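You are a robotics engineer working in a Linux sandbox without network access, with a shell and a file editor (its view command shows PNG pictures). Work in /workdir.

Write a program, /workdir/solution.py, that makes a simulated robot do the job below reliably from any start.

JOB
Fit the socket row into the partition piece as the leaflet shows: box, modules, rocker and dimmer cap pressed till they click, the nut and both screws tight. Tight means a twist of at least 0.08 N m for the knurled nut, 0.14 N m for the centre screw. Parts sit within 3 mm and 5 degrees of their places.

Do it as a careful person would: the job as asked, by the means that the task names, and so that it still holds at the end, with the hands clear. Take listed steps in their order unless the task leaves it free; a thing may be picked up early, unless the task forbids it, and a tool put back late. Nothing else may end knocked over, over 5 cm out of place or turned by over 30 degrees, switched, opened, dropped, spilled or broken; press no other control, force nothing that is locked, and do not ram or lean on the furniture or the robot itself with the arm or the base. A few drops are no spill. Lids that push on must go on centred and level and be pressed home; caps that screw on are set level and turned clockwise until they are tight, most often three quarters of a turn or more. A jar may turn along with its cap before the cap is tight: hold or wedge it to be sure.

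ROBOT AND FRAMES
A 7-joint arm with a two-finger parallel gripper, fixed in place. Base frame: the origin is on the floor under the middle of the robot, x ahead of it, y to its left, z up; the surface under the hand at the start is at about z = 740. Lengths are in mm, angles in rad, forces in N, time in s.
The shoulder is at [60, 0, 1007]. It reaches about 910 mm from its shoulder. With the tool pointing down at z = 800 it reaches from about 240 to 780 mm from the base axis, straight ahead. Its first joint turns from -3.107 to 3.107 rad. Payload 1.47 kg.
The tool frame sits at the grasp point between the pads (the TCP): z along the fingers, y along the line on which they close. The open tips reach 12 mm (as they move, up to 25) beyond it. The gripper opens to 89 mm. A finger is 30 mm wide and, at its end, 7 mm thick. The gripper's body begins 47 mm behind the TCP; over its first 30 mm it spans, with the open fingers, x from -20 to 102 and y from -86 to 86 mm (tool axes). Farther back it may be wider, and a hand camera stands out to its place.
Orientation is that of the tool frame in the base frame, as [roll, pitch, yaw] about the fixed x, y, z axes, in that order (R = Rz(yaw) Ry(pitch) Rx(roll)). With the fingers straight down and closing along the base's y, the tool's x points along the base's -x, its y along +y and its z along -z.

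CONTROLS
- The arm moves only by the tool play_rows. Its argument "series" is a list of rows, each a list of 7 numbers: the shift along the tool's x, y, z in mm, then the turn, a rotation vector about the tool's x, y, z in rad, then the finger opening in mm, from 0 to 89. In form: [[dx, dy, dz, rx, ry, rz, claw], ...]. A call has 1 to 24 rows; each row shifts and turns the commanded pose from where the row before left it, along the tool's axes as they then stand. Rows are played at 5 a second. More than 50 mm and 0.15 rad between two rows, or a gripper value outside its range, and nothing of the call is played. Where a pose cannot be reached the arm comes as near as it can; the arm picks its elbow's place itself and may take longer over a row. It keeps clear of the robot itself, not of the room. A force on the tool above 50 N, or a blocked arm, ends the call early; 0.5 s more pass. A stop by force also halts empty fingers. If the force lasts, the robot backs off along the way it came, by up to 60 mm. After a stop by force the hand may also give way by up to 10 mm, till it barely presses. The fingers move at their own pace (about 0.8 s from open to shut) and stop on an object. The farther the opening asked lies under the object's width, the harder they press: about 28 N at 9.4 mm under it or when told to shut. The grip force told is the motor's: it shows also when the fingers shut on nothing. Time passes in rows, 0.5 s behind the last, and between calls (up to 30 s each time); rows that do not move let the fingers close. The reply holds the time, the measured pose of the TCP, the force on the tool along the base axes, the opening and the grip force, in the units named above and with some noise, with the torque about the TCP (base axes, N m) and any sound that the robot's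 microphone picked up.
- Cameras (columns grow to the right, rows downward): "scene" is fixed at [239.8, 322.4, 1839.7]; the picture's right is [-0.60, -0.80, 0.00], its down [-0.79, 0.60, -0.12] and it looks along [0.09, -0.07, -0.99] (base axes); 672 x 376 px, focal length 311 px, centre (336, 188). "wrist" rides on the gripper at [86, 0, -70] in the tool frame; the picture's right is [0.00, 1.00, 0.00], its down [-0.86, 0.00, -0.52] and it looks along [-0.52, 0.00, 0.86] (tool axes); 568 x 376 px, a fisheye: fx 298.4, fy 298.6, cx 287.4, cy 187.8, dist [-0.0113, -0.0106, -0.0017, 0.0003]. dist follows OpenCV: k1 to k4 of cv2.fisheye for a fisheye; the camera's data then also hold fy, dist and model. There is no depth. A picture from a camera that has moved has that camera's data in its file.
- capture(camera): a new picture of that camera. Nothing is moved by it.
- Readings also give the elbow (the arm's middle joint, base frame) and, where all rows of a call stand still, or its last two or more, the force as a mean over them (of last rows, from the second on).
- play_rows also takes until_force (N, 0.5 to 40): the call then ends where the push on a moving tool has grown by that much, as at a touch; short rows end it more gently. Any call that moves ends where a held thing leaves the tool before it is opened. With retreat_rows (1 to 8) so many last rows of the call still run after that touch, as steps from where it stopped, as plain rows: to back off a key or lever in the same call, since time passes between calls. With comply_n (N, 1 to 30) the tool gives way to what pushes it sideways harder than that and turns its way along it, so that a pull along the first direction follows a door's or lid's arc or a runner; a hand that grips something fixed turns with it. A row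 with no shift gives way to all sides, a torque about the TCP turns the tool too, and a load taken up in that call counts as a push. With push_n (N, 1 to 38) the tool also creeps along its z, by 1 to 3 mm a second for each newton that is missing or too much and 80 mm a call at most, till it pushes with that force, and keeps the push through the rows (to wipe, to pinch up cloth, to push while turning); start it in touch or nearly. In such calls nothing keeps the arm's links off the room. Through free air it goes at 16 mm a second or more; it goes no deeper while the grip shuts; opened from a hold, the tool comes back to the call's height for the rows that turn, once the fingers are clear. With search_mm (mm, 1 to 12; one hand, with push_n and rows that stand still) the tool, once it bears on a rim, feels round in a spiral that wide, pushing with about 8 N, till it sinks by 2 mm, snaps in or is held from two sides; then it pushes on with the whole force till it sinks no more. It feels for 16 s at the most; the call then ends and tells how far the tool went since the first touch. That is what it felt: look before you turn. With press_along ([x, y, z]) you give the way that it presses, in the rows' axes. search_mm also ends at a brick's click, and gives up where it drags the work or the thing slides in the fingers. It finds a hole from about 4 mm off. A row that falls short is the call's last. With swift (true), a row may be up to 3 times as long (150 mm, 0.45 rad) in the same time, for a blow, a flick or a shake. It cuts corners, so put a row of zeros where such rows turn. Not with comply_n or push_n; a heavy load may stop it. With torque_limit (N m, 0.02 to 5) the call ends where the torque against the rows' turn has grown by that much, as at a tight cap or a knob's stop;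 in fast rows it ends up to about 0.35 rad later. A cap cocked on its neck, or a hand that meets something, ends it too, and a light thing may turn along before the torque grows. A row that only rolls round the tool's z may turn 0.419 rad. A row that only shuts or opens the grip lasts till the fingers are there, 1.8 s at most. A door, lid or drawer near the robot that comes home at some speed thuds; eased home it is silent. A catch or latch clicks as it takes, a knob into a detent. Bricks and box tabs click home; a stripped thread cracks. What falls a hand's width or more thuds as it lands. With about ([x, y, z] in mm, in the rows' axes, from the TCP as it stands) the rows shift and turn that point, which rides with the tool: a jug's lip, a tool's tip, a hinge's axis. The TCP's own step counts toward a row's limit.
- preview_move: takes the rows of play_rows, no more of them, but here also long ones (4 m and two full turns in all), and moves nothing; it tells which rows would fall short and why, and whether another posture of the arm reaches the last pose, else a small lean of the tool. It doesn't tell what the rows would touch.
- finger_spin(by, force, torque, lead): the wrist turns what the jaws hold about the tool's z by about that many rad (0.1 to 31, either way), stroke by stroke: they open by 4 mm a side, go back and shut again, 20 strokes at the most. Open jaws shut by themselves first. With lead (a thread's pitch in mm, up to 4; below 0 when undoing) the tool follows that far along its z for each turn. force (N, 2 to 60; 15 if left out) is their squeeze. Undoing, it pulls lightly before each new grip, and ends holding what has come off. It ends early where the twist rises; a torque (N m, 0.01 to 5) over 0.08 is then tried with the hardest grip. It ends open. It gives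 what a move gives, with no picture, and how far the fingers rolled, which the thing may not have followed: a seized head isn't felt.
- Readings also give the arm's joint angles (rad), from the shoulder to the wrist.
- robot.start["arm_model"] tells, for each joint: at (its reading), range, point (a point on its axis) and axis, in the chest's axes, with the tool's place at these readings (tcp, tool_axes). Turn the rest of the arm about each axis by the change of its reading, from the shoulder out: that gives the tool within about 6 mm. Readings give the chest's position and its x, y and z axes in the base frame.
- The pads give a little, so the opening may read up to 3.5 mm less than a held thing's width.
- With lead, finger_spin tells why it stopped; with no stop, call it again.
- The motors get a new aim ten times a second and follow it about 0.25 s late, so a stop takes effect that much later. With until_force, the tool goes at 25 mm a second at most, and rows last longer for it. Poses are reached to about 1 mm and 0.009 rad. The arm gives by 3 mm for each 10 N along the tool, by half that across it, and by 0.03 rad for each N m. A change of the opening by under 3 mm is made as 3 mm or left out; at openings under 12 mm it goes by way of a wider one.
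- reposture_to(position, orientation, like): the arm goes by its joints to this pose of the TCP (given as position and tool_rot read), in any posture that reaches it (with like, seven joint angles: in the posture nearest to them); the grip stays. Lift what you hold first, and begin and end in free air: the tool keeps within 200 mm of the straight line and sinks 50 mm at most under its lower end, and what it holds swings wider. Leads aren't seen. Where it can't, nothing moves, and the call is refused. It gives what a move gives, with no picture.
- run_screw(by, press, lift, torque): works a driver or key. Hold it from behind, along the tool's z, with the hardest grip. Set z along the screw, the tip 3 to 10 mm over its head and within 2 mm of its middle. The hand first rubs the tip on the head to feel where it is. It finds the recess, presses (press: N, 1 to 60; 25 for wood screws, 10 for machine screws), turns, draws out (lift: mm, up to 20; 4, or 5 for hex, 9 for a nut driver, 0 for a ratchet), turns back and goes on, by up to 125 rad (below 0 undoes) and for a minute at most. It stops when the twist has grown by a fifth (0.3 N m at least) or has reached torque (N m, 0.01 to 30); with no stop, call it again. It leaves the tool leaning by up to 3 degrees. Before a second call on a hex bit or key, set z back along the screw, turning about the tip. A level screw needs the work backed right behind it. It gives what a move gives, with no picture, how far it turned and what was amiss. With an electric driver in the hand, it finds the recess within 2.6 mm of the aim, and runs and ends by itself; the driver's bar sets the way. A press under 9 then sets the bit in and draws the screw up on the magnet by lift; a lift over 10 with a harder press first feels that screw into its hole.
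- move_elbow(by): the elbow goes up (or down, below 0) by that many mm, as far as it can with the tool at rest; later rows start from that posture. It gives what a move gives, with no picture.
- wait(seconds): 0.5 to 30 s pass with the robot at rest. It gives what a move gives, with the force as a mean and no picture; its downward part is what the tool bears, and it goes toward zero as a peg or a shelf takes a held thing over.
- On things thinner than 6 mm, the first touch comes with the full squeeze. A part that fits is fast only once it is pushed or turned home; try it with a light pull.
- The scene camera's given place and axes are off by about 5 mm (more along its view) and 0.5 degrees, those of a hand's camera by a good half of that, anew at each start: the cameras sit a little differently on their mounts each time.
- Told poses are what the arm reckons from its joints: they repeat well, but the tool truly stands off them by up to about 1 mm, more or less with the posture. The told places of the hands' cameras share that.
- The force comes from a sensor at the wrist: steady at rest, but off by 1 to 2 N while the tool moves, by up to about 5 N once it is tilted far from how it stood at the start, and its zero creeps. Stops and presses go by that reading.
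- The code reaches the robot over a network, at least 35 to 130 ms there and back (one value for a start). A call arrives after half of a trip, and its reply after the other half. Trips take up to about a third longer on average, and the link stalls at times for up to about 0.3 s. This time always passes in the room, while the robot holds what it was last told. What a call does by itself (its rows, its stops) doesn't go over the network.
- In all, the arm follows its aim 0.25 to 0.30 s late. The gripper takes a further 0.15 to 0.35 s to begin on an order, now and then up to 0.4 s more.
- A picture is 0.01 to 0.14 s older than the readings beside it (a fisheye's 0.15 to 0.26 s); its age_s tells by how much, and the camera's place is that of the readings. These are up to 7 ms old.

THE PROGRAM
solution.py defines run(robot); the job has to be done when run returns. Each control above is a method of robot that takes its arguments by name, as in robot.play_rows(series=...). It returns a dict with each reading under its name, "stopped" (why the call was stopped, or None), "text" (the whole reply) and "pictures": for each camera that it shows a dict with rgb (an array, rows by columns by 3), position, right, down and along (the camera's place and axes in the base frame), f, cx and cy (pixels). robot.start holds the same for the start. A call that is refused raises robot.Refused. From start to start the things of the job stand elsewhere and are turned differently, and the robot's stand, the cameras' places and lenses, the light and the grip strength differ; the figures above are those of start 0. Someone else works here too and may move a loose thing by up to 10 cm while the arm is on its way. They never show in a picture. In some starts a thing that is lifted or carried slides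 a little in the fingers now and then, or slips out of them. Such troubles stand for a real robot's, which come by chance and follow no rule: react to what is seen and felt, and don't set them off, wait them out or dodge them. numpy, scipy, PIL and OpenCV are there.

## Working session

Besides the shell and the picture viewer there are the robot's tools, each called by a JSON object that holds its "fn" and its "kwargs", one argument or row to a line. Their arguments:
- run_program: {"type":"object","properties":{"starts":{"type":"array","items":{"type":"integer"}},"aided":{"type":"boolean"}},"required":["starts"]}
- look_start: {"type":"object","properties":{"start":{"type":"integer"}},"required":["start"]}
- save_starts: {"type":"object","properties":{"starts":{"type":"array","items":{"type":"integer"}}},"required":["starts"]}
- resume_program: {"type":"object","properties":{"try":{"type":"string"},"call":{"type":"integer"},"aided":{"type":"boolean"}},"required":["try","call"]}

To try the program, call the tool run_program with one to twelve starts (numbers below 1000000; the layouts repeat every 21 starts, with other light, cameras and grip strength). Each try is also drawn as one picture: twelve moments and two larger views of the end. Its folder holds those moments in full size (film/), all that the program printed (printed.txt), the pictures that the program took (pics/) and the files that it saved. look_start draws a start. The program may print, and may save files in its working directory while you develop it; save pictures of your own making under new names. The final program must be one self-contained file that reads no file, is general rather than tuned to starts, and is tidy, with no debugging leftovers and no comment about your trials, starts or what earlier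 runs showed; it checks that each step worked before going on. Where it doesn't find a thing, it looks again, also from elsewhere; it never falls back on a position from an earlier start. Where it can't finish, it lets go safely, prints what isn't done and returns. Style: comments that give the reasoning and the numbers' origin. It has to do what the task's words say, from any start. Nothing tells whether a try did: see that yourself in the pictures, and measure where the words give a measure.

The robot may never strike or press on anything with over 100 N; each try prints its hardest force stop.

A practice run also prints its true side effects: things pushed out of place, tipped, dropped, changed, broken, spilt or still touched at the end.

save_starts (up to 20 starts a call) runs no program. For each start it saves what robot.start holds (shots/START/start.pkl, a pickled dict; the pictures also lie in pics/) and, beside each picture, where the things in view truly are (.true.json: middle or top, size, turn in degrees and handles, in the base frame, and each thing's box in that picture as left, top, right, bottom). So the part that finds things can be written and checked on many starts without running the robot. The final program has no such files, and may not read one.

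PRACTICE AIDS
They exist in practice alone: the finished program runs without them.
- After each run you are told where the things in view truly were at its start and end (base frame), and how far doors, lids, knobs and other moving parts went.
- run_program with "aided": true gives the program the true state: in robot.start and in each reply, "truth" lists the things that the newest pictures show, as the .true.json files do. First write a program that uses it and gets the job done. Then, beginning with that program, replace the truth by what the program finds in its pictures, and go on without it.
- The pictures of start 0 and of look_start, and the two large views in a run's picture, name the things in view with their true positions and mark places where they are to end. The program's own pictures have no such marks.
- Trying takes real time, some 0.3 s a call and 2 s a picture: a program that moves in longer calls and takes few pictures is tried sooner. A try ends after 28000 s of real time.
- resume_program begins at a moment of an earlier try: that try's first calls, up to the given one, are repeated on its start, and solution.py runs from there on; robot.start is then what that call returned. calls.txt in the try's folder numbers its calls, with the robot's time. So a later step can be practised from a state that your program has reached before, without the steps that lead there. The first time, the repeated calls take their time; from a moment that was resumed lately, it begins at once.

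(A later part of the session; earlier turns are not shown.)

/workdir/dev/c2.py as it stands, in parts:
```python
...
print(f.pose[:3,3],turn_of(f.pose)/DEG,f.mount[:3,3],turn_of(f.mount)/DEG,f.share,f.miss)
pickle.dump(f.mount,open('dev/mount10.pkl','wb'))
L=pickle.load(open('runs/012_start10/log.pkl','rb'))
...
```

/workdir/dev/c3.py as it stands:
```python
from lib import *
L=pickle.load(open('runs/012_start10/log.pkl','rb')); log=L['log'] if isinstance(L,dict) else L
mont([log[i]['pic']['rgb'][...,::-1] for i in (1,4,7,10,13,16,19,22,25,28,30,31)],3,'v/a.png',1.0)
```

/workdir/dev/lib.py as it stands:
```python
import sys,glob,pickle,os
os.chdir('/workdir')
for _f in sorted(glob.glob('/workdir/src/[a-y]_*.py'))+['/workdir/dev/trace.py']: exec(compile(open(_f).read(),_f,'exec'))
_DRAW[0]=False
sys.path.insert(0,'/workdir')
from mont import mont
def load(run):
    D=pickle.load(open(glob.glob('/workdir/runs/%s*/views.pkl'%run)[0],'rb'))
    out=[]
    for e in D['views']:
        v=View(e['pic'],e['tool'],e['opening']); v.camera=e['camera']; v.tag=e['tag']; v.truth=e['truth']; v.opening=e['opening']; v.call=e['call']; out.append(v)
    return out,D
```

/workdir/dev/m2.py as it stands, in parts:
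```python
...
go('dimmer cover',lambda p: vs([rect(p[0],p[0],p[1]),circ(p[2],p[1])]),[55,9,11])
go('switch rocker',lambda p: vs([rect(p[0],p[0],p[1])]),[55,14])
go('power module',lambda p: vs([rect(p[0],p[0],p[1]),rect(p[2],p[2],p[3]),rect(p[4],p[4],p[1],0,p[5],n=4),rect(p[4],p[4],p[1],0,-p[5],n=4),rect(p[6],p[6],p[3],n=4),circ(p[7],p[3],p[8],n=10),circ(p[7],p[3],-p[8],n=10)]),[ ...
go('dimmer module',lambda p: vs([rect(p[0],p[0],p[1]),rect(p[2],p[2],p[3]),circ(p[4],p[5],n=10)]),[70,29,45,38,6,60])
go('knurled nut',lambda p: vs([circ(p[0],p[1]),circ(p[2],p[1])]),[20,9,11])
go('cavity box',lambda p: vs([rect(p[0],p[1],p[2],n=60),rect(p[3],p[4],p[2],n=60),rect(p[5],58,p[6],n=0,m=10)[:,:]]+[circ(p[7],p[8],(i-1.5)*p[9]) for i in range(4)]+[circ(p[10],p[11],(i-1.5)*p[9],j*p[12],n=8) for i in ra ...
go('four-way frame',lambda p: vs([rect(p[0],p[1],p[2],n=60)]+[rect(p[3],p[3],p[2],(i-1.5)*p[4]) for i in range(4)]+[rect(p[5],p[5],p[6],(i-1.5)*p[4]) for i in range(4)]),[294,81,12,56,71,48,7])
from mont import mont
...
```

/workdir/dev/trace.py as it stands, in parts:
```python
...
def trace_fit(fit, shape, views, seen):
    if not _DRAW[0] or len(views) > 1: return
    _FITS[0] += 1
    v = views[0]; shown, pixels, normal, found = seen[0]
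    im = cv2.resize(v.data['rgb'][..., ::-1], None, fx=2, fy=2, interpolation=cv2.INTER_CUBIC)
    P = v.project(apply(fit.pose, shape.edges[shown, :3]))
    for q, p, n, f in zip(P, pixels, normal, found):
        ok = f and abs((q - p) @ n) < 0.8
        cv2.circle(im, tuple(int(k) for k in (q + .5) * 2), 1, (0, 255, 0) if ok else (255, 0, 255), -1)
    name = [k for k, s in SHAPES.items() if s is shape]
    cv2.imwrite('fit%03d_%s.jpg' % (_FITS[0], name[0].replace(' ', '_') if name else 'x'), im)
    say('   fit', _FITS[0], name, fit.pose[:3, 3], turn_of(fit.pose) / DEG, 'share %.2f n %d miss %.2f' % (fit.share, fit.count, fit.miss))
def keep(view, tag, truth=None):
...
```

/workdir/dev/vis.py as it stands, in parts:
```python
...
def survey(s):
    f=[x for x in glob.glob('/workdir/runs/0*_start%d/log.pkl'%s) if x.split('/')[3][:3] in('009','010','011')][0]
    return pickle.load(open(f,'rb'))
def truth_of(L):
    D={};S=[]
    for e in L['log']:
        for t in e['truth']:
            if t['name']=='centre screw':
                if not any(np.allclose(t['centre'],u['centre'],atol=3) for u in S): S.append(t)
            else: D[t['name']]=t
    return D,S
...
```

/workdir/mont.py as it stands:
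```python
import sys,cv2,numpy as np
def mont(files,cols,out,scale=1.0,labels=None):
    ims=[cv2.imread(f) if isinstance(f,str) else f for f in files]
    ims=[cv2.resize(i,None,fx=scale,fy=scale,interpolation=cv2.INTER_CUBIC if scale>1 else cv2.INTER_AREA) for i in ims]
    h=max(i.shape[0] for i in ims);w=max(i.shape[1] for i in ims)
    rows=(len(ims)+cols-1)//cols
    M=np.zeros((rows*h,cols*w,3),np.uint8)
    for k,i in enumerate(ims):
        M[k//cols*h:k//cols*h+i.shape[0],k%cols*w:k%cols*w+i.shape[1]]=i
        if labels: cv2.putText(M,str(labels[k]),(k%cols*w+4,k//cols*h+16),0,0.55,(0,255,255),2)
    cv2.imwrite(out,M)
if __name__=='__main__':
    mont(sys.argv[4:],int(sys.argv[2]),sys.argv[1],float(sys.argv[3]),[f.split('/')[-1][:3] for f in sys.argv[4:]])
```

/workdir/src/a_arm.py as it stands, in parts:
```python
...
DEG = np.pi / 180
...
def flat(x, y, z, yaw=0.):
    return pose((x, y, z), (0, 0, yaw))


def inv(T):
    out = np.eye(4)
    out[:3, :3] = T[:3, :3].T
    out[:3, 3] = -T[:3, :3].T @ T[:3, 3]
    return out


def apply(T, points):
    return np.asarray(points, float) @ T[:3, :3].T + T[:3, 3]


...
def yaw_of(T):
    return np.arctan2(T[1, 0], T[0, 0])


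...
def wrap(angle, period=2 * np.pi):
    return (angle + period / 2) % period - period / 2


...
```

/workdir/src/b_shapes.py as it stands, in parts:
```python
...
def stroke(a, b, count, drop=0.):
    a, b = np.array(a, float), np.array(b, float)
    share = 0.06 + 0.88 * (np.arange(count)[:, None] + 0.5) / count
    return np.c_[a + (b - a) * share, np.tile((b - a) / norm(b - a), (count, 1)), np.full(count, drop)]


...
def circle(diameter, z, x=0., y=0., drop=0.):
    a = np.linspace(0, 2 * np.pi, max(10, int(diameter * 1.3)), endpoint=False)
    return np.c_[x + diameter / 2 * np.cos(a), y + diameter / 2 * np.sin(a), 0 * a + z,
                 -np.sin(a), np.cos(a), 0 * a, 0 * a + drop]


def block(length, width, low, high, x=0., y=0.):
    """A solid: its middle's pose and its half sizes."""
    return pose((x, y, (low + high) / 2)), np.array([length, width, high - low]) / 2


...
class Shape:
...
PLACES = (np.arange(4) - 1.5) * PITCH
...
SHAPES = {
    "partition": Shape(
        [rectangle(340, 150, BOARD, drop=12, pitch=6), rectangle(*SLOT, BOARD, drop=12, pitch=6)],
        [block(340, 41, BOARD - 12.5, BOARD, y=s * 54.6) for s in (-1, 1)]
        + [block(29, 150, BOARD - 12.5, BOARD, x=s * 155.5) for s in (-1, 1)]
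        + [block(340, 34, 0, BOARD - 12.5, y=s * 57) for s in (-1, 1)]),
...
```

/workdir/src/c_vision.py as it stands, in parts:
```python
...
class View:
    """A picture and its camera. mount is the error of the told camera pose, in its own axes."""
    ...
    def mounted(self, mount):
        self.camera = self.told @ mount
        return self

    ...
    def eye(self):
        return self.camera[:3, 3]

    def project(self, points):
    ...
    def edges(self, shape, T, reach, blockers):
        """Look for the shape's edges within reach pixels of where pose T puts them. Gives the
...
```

View /workdir/v/a.png

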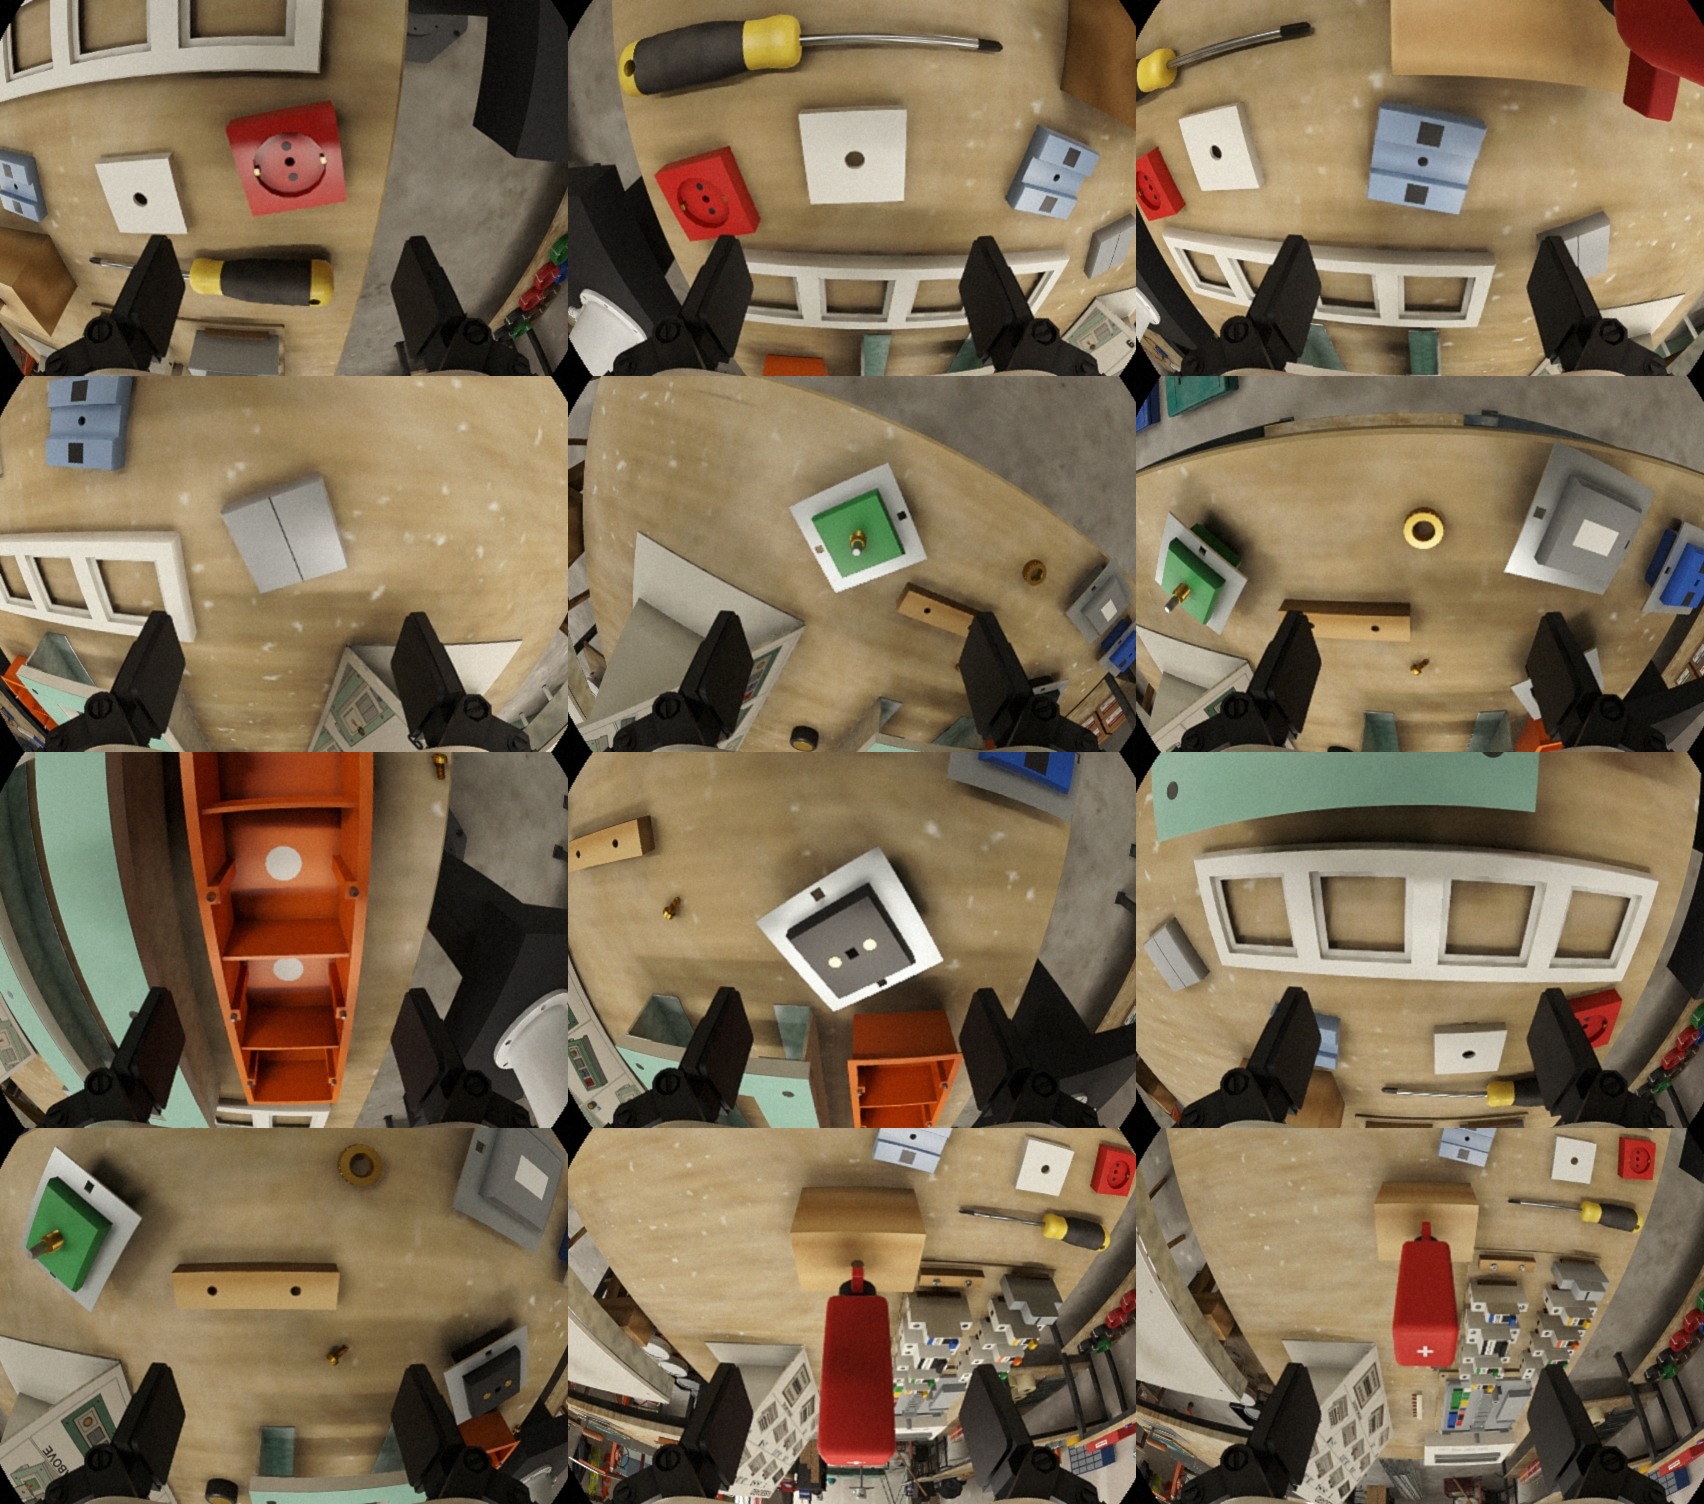

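```bash
cd /workdir && cat > dev/meas.py <<'E'
from lib import *
from scipy.optimize import least_squares
NAMES={'cavity box':'box','four-way frame':'frame','switch rocker':'rocker','knurled nut':'nut','dimmer cap':'cap'}
def truth_pose(t): return flat(t['centre'][0],t['centre'][1],t['foot_top_z'][0]-0.2,t['yaw']*DEG)
def rect(l,w,z,x=0,y=0,n=10,m=None,drop=0.):
    c=[(x+i*l/2,y+j*w/2,z) for i,j in((-1,-1),(1,-1),(1,1),(-1,1))]
    return np.vstack([stroke(c[i],c[(i+1)%4],n if i%2==0 or m is None else m,drop) for i in range(4)])
def circ(d,z,x=0,y=0,n=24,drop=0.):
    a=np.arange(n)*2*np.pi/n
    return np.c_[x+d/2*np.cos(a),y+d/2*np.sin(a),0*a+z,-np.sin(a),np.cos(a),0*a,0*a+drop]
def measure(views,T,make,p0,solids=lambda p:[block(1,1,-9,-8)],out=None,zoom=4,blockers=(),reaches=(5,3,2,1.5,1.5),quiet=False):
    keys=list(p0); x=np.r_[0,0,0,[p0[k] for k in keys]].astype(float); x0=x.copy()
    P=lambda x:dict(zip(keys,x[3:])); Tx=lambda x:T@flat(x[0],x[1],0,x[2]/50)
    for reach in reaches:
        sh=Shape(make(**P(x)),solids(P(x))); seen=[v.edges(sh,Tx(x),reach,blockers) for v in views]
        def res(x):
            pts=apply(Tx(x),np.vstack(make(**P(x)))[:,:3])
            return np.concatenate([((v.project(pts[s][f])-px[f])*n[f]).sum(1) for v,(s,px,n,f) in zip(views,seen)]+[(x-x0)*0.03])
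        r=least_squares(res,x,loss='cauchy',f_scale=reach/5); x=r.x
    if not quiet: print({k:round(float(v),2) for k,v in P(x).items()},'miss %.2f'%np.median(np.abs(r.fun)),len(r.fun),Tx(x)[:3,3],'%.1f'%(yaw_of(Tx(x))/DEG))
    if out is not None:
        pts=apply(Tx(x),np.vstack(make(**P(x)))[:,:3])
        for v,(s,px,n,f) in zip(views,seen):
            out.append(crop(v,pts[s],pts,zoom))
    return Tx(x),P(x)
def crop(v,dots,pts,zoom=4,size=400):
    uv=v.project(pts); c=(uv.min(0)+uv.max(0))/2; zoom=size/(np.ptp(uv,axis=0).max()+24)
    A=np.array([[zoom,0,size/2-zoom*c[0]],[0,zoom,size/2-zoom*c[1]]]); im=cv2.warpAffine(np.ascontiguousarray(v.data['rgb'][...,::-1]),A,(size,size),flags=cv2.INTER_CUBIC)
    if len(dots):
        for q in v.project(dots): cv2.circle(im,tuple(int(round(k)) for k in q*zoom+A[:,2]),1,(255,0,255),-1)
    return im
def closeups():
    L=pickle.load(open('runs/012_start10/log.pkl','rb')); log=L['log'] if isinstance(L,dict) else L
    M=pickle.load(open('dev/mount10.pkl','rb')); G={}; TR={}
    for e in log:
        Tt=np.eye(4); Tt[:3,:3]=e['R']; Tt[:3,3]=e['p']
        G.setdefault(e['tag'],[]).append(View(e['pic'],Tt,e['width']).mounted(M))
        for t in e['truth'] or []: TR[t['name']]=t
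    return G,TR
E
cat > dev/c4.py <<'E'
from meas import *
G,TR=closeups(); out=[]
def m(tag,*a,**k): print(tag,end=' '); return measure(G[tag],truth_pose(TR[tag]),*a,out=out,**k)
m('socket cover',lambda s,h,d,zf,dh:[rect(s,s,h,drop=15),circ(d,h,drop=6),circ(dh,zf)],dict(s=55,h=15,d=38.5,zf=9,dh=5.3))
m('dimmer cover',lambda s,h,dh:[rect(s,s,h,drop=9),circ(dh,h)],dict(s=55,h=9,dh=10.5))
m('data cover',lambda s,h,g,zf,dh,j,jx:[rect((s-g)/2,s,h,k*(s+g)/4,drop=5) for k in(-1,1)]+[circ(dh,zf)]+[rect(j,j,h,k*jx,n=5) for k in(-1,1)],dict(s=55,h=14,g=20,zf=9,dh=5.3,j=12,jx=18))
m('switch rocker',lambda s,t,h,hr:[rect(s,t,h,drop=14),stroke((-27,0,hr),(27,0,hr),10)],dict(s=55,t=55,h=13,hr=14))
m('power module',lambda s,zp,b,zb,hy,hs,c,dd,dx:[rect(s,s,zp),rect(b,b,zb,drop=10),rect(hs,hs,zp,y=hy,n=3),rect(hs,hs,zp,y=-hy,n=3),rect(c,c,zb,n=3),circ(dd,zb,dx),circ(dd,zb,-dx)],dict(s=70,zp=28,b=42,zb=38,hy=30,hs=5,c=5,dd=6,dx=9.5),lambda p:[block(p['b'],p['b'],0,p['zb'])])
m('dimmer module',lambda s,zp,b,zb,hy,hs:[rect(s,s,zp),rect(b,b,zb,drop=10),rect(hs,hs,zp,y=hy,n=3),rect(hs,hs,zp,y=-hy,n=3)],dict(s=70,zp=28,b=42,zb=38,hy=30,hs=5),lambda p:[block(p['b'],p['b'],0,p['zb'])])
m('knurled nut',lambda d,h,dh:[circ(d,h,drop=9),circ(dh,h)],dict(d=20,h=9,dh=11))
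m('four-way frame',lambda l,w,h,a,b,zl,p:[rect(l,w,h,n=50,m=14,drop=12)]+[rect(a,a,h,x*p,drop=5) for x in(-1.5,-.5,.5,1.5)]+[rect(b,b,zl,x*p) for x in(-1.5,-.5,.5,1.5)],dict(l=294,w=81,h=12,a=56,b=47,zl=7,p=71),lambda p:SHAPES['frame'].solids)
mont(out,6,'v/a.png',0.75)
E
cd dev && python3 c4.py
```

```text
socket cover {'s': 54.94, 'h': 15.1, 'd': 38.06, 'zf': 9.16, 'dh': 5.34} miss 0.21 206 [320.96 220.04 739.8 ] 101.8
dimmer cover {'s': 54.86, 'h': 9.35, 'dh': 10.4} miss 0.18 134 [416.96 246.23 739.8 ] -87.5
data cover {'s': 53.26, 'h': 14.23, 'g': 19.73, 'zf': 9.19, 'dh': 5.39, 'j': 11.91, 'jx': 17.96} miss 0.16 322 [550.47 236.94 739.8 ] -101.9
switch rocker {'s': 54.45, 't': 49.92, 'h': 13.04, 'hr': -0.55} miss 0.16 118 [663.92 160.39 739.8 ] 110.1
power module {'s': 70.05, 'zp': 28.0, 'b': 41.96, 'zb': 38.18, 'hy': 29.96, 'hs': 5.11, 'c': 4.99, 'dd': 5.96, 'dx': 9.48} miss 0.29 466 [ 394.69 -351.21  739.8 ] 31.9
dimmer module {'s': 69.86, 'zp': 28.34, 'b': 42.57, 'zb': 39.66, 'hy': 29.86, 'hs': 5.14} miss 0.26 281 [ 661.69 -454.74  739.8 ] -42.7
knurled nut {'d': 21.12, 'h': 9.71, 'dh': 12.12} miss 0.17 126 [ 509.08 -477.96  739.8 ] 117.0
four-way frame {'l': 291.24, 'w': 78.96, 'h': 12.42, 'a': 55.79, 'b': 46.69, 'zl': 7.13, 'p': 70.79} miss 0.22 1107 [452.72 125.68 739.8 ] -2.1
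```

View /workdir/v/a.png

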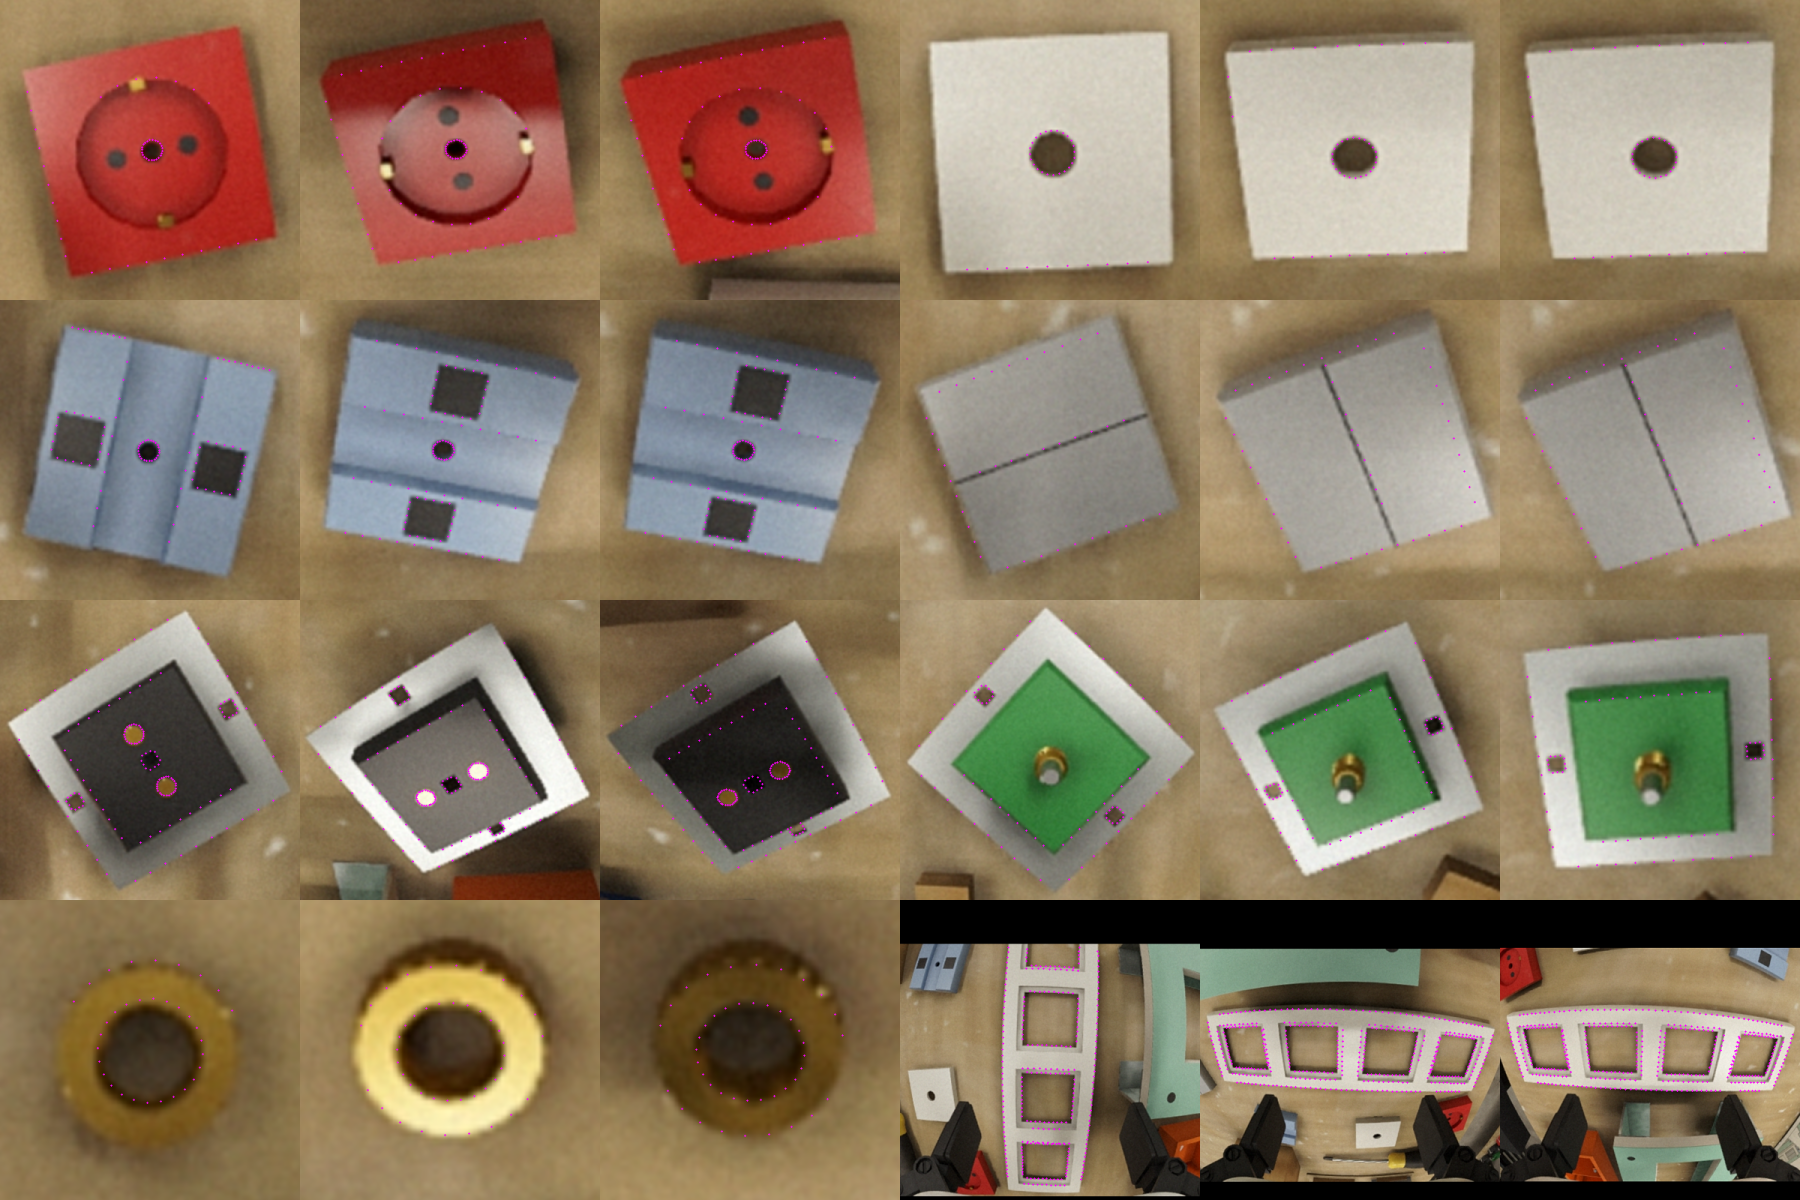

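```bash
cd /workdir && cat > dev/c5.py <<'E'
from meas import *
G,TR=closeups(); out=[]
def m(tag,*a,T=None,**k): print(tag,end=' '); return measure(G[tag],truth_pose(TR[tag]) if T is None else T,*a,out=out,**k)
m('data cover',lambda s,t,h,g,zf,dh,j,jx:[rect((s-g)/2,t,h,k*(s+g)/4,drop=5) for k in(-1,1)]+[circ(dh,zf)]+[rect(j,j,h,k*jx,n=5) for k in(-1,1)],dict(s=55,t=55,h=14,g=20,zf=9,dh=5.3,j=12,jx=18))
def rocker(s,t,h,hr):
    return [stroke((-s/2,k*t/2,h),(s/2,k*t/2,h),10) for k in(-1,1)]+[stroke((j*s/2,0,hr),(j*s/2,k*t/2,h),6) for k in(-1,1) for j in(-1,1)]
m('switch rocker',rocker,dict(s=55,t=55,h=14,hr=14),T=flat(665.1,161,739.8,110*DEG))
def box(l,w,h,li,wi,zf,py,pz,pd,dz):
    return [rect(l,w,h,n=50,m=14),rect(li,wi,h,n=50,m=14)]+[circ(20,zf,x) for x in PLACES]+[circ(pd,pz,x,s*py,n=10) for x in PLACES for s in(-1,1)]+[stroke((x+k,-28,dz),(x+k,28,dz),10) for x in(-71,0,71) for k in(-1,1)]
m('cavity box',box,dict(l=286,w=73,h=46,li=277,wi=63,zf=2,py=30,pz=50,pd=3.5,dz=44),lambda p:[block(286,2,0,44,y=s*33) for s in(-1,1)]+[block(1.5,64,0,40,x=x) for x in(-142,-71,0,71,142)])
mont(out[:6],6,'v/a.png',0.75)
mont([v.data['rgb'][...,::-1] for v in G['cavity box'][::2]]+[v.data['rgb'][...,::-1] for v in G['driver'][1:]],2,'v/b.png',1.6)
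E
cd dev && python3 c5.py
```

```text
data cover {'s': 53.16, 't': 53.73, 'h': 14.28, 'g': 19.72, 'zf': 9.25, 'dh': 5.38, 'j': 11.91, 'jx': 17.95} miss 0.15 323 [550.43 236.97 739.8 ] -101.9
switch rocker {'s': 52.59, 't': 53.07, 'h': 12.79, 'hr': 12.93} miss 0.14 129 [665.7  159.95 739.8 ] 110.1
cavity box {'l': 287.33, 'w': 73.53, 'h': 44.95, 'li': 276.33, 'wi': 62.71, 'zf': 3.92, 'py': 30.05, 'pz': 49.78, 'pd': 1.71, 'dz': 41.63} miss 0.26 1198 [ 354.51 -137.61  739.8 ] -87.5
```

View /workdir/v/b.png

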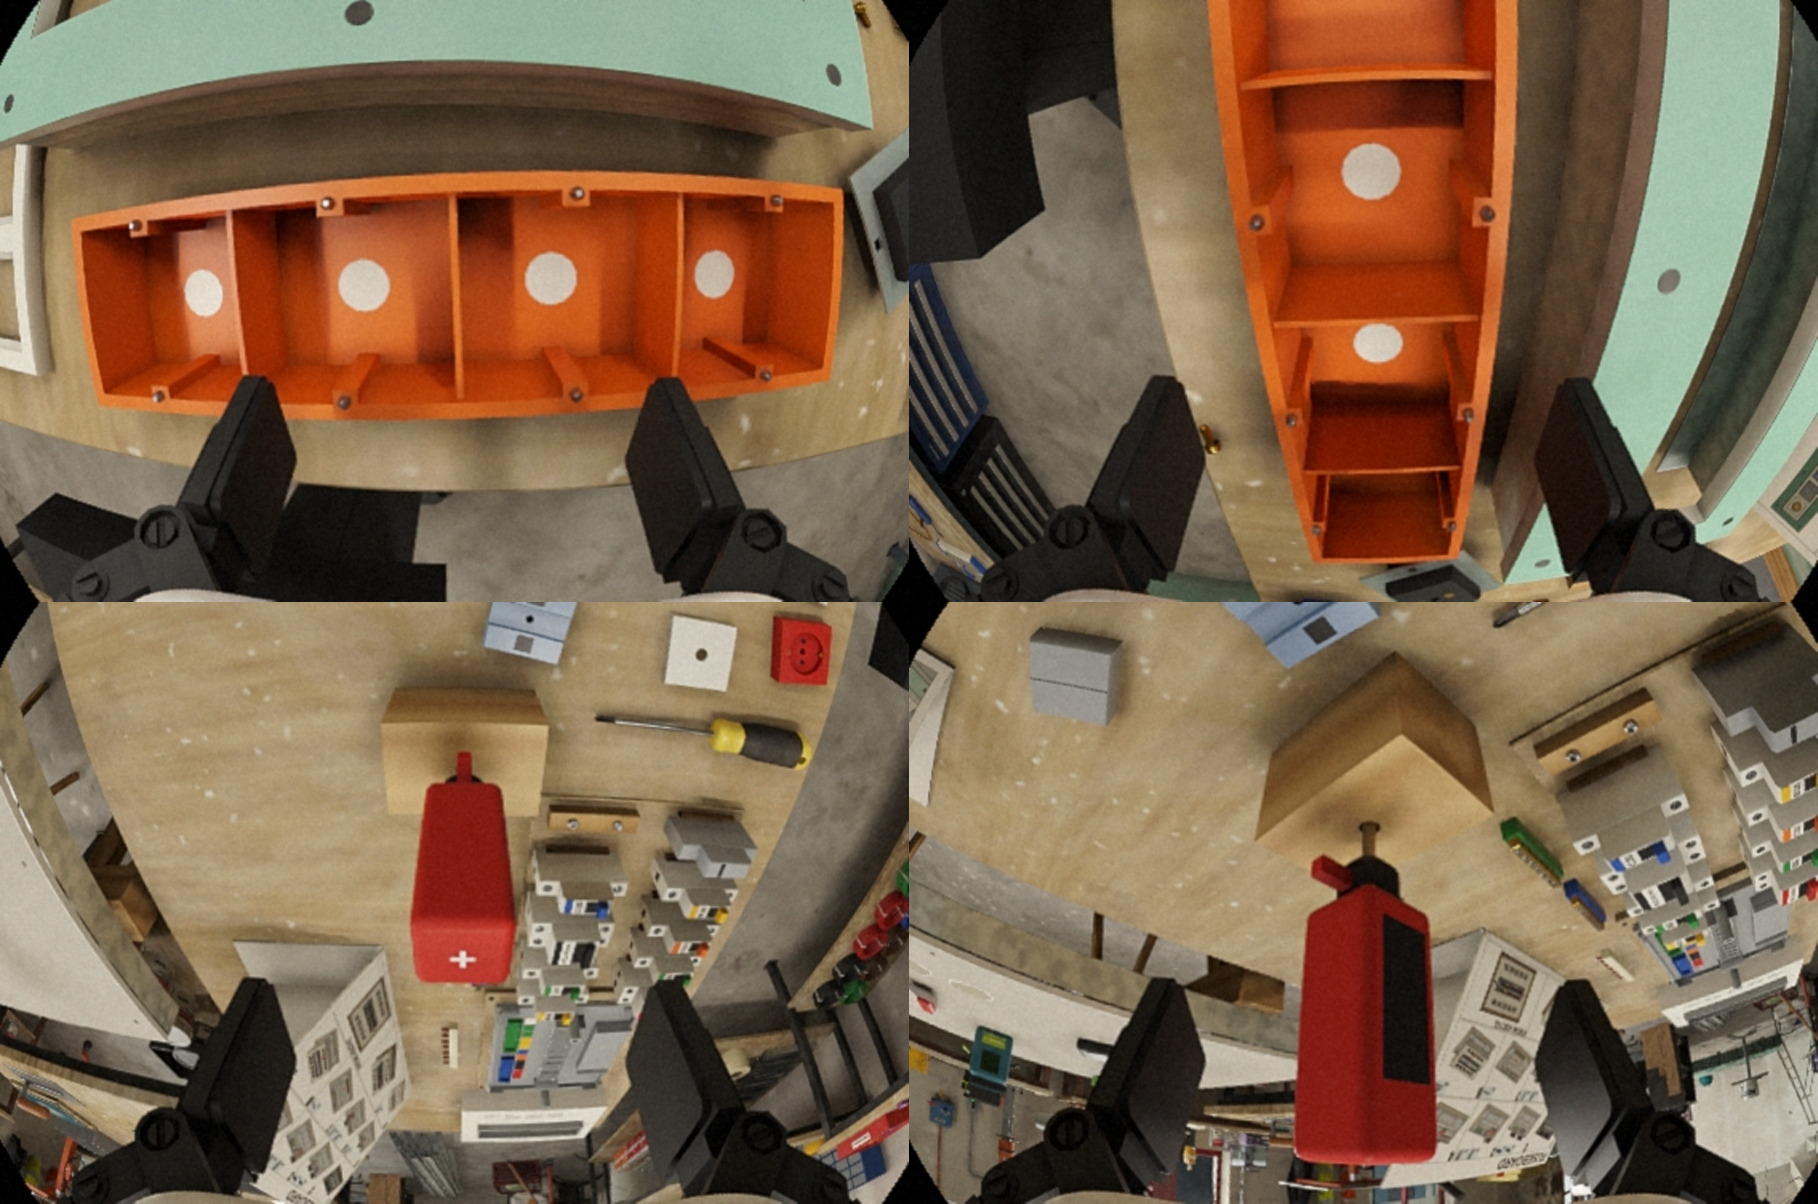

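```bash
cd /workdir && cat > dev/c6.py <<'E'
from meas import *
import vis
part=pickle.load(open('dev/part.pkl','rb'))
allp={}
for s in range(20):
    D,S=vis.truth_of(vis.survey(s)); x=part[s]; W=flat(x[0],x[1],740,x[3]/100)
    row=[]
    for t in list(D.values())+S:
        p=apply(inv(W),t['centre']); allp.setdefault(t['name'],[]).append([*p,wrap(t['yaw']-np.degrees(x[3]/100),360),np.hypot(t['centre'][0]-60,t['centre'][1])])
    sh=apply(inv(W),[60,0,740]); d=D['electric cross screwdriver']['centre']; b=D['cavity box']; f=D['four-way frame']
    rel=lambda t:'r%d a%d'%(np.hypot(t['centre'][0]-60,t['centre'][1]),wrap(t['yaw']-np.degrees(np.arctan2(t['centre'][1],t['centre'][0]-60)),180))
    print(s,'shoulder',sh[:2].round(),'driver',rel(D['electric cross screwdriver']),'box',rel(b),'frame',rel(f),'screws',[(apply(inv(W),t['centre'])[:2].round().tolist(),rel(t)) for t in S])
for k,v in allp.items():
    v=np.array(v); print(k[:20].ljust(20),len(v),v.min(0).round(),v.max(0).round())
E
cd dev && python3 c6.py
```

```text
Traceback (most recent call last):
  File "/workdir/dev/c6.py", line 9, in <module>
    p=apply(inv(W),t['centre']); allp.setdefault(t['name'],[]).append([*p,wrap(t['yaw']-np.degrees(x[3]/100),360),np.hypot(t['centre'][0]-60,t['centre'][1])])
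                                                                               ~^^^^^^^
KeyError: 'yaw'
```

```bash
cd /workdir/dev && sed -i "s/wrap(t\['yaw'\]-np.degrees(x\[3\]\/100),360)/wrap(t.get('yaw',0)-np.degrees(x[3]\/100),360)/" c6.py && python3 c6.py
```

```text
0 shoulder [ -66. -553.] driver r750 a-29 box r420 a-76 frame r546 a-18 screws [([389.0, 9.0], 'r724 a-67'), ([326.0, 181.0], 'r831 a21')]
1 shoulder [ -10. -435.] driver r685 a-38 box r286 a-75 frame r438 a-40 screws [([312.0, -205.0], 'r395 a-24'), ([348.0, 81.0], 'r627 a-3')]
2 shoulder [ -10. -436.] driver r685 a-38 box r283 a87 frame r443 a-32 screws [([182.0, 156.0], 'r622 a61'), ([278.0, -186.0], 'r382 a-5')]
3 shoulder [  32. -502.] driver r764 a-38 box r348 a77 frame r542 a-29 screws [([272.0, -149.0], 'r427 a-17'), ([110.0, 153.0], 'r660 a29')]
4 shoulder [ -67. -553.] driver r750 a-29 box r413 a-73 frame r545 a-18 screws [([63.0, 121.0], 'r687 a53'), ([183.0, 92.0], 'r692 a-26')]
5 shoulder [ -17. -502.] driver r735 a-34 box r353 a84 frame r497 a-32 screws [([125.0, 104.0], 'r623 a23'), ([347.0, 56.0], 'r667 a-14')]
6 shoulder [  39. -435.] driver r718 a-41 box r280 a77 frame r471 a-35 screws [([21.0, -11.0], 'r424 a-47'), ([-45.0, 137.0], 'r578 a-31')]
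7 shoulder [ -57. -435.] driver r655 a-35 box r275 a-81 frame r459 a-24 screws [([394.0, 79.0], 'r683 a-25'), ([212.0, -5.0], 'r507 a68')]
8 shoulder [  -3. -453.] driver r703 a-38 box r311 a-82 frame r463 a-37 screws [([39.0, 3.0], 'r457 a71'), ([184.0, 163.0], 'r643 a68')]
9 shoulder [ -60. -435.] driver r655 a-35 box r284 a88 frame r445 a-24 screws [([122.0, 143.0], 'r605 a-37'), ([126.0, 1.0], 'r474 a80')]
10 shoulder [-111. -435.] driver r628 a-31 box r324 a-62 frame r413 a-19 screws [([123.0, -222.0], 'r315 a-26'), ([249.0, 17.0], 'r577 a81')]
11 shoulder [ -14. -502.] driver r735 a-34 box r343 a85 frame r534 a-21 screws [([188.0, 168.0], 'r700 a-37'), ([178.0, -180.0], 'r374 a-74')]
12 shoulder [ -17. -503.] driver r735 a-34 box r359 a-74 frame r529 a-18 screws [([45.0, 112.0], 'r618 a82'), ([262.0, 143.0], 'r703 a-55')]
13 shoulder [ -16. -553.] driver r776 a-32 box r387 a-80 frame r577 a-28 screws [([127.0, 126.0], 'r694 a20'), ([190.0, -186.0], 'r420 a87')]
14 shoulder [ -61. -436.] driver r655 a-35 box r323 a-77 frame r440 a-24 screws [([344.0, 58.0], 'r638 a77'), ([378.0, 122.0], 'r709 a23')]
15 shoulder [-117. -553.] driver r727 a-26 box r410 a-76 frame r505 a-15 screws [([375.0, 46.0], 'r775 a61'), ([102.0, 123.0], 'r710 a-34')]
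16 shoulder [  -9. -436.] driver r685 a-38 box r284 a-74 frame r441 a-25 screws [([303.0, 198.0], 'r706 a11'), ([-62.0, -7.0], 'r432 a-6')]
17 shoulder [ -17. -501.] driver r735 a-34 box r325 a88 frame r544 a-27 screws [([-33.0, 129.0], 'r630 a45'), ([168.0, -148.0], 'r399 a-9')]
18 shoulder [ -51. -453.] driver r674 a-35 box r315 a-75 frame r505 a-23 screws [([1.0, -3.0], 'r452 a-85'), ([216.0, 114.0], 'r626 a60')]
19 shoulder [ -69. -553.] driver r750 a-29 box r423 a-80 frame r575 a-23 screws [([-66.0, 124.0], 'r677 a3'), ([351.0, -140.0], 'r589 a54')]
four-way frame       20 [-257.  -64.    6.  -90.  413.] [-221.   14.    6.   95.  577.]
socket cover         20 [-379. -177.    7. -168.  298.] [-127.  -94.    7.  175.  534.]
data cover           20 [-355.  -21.    7. -166.  515.] [-10. 231.   7. 178. 803.]
dimmer cover         20 [-378. -104.    4. -118.  435.] [-90. 254.   4. 172. 818.]
cavity box           20 [ -42. -176.   25. -174.  275.] [  71. -139.   25.  168.  423.]
power module         20 [ 181. -136.   19. -169.  396.] [369. 187.  19. 178. 775.]
data module          20 [ 225. -186.   19. -173.  427.] [380. 247.  19. 139. 783.]
switch module        20 [ 223. -177.   19. -132.  502.] [378. 249.  19. 162. 814.]
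dimmer module        20 [ 105. -199.   30.  -43.  309.] [342. 234.  30. 110. 810.]
switch rocker        20 [-378.   -3.    7. -173.  448.] [-18. 289.   7. 109. 824.]
knurled nut          20 [ -91. -172.    4. -153.  349.] [410. 190.   4. 175. 814.]
dimmer cap           20 [ -45. -210.   11. -130.  444.] [374. 195.  11. 168. 774.]
electric cross screw 20 [-440.   99.  159.   90.  628.] [-436.  101.  159.   90.  776.]
way bar (green end p 20 [-436.   99.  108.   45.  625.] [-431.  102.  108.  135.  774.]
socket row leaflet   20 [-73. 272. 133. -16. 713.] [ 73. 329. 133.   9. 886.]
tool block           16 [-441.   99.   35.   90.  629.] [-436.  102.   35.   90.  777.]
cross screwdriver    18 [-457. -106.   15.   78.  456.] [-423.  -78.   15.   97.  628.]
centre screw         40 [ -66. -222.    4. -169.  316.] [394. 198.   4. 167. 832.]
blank module         4 [-519. -126.   39.    0.  585.] [-515. -125.   39.    0.  667.]
electric cross screw 1 [-436.  101.   55.   45.  736.] [-436.  101.   55.   45.  736.]
```

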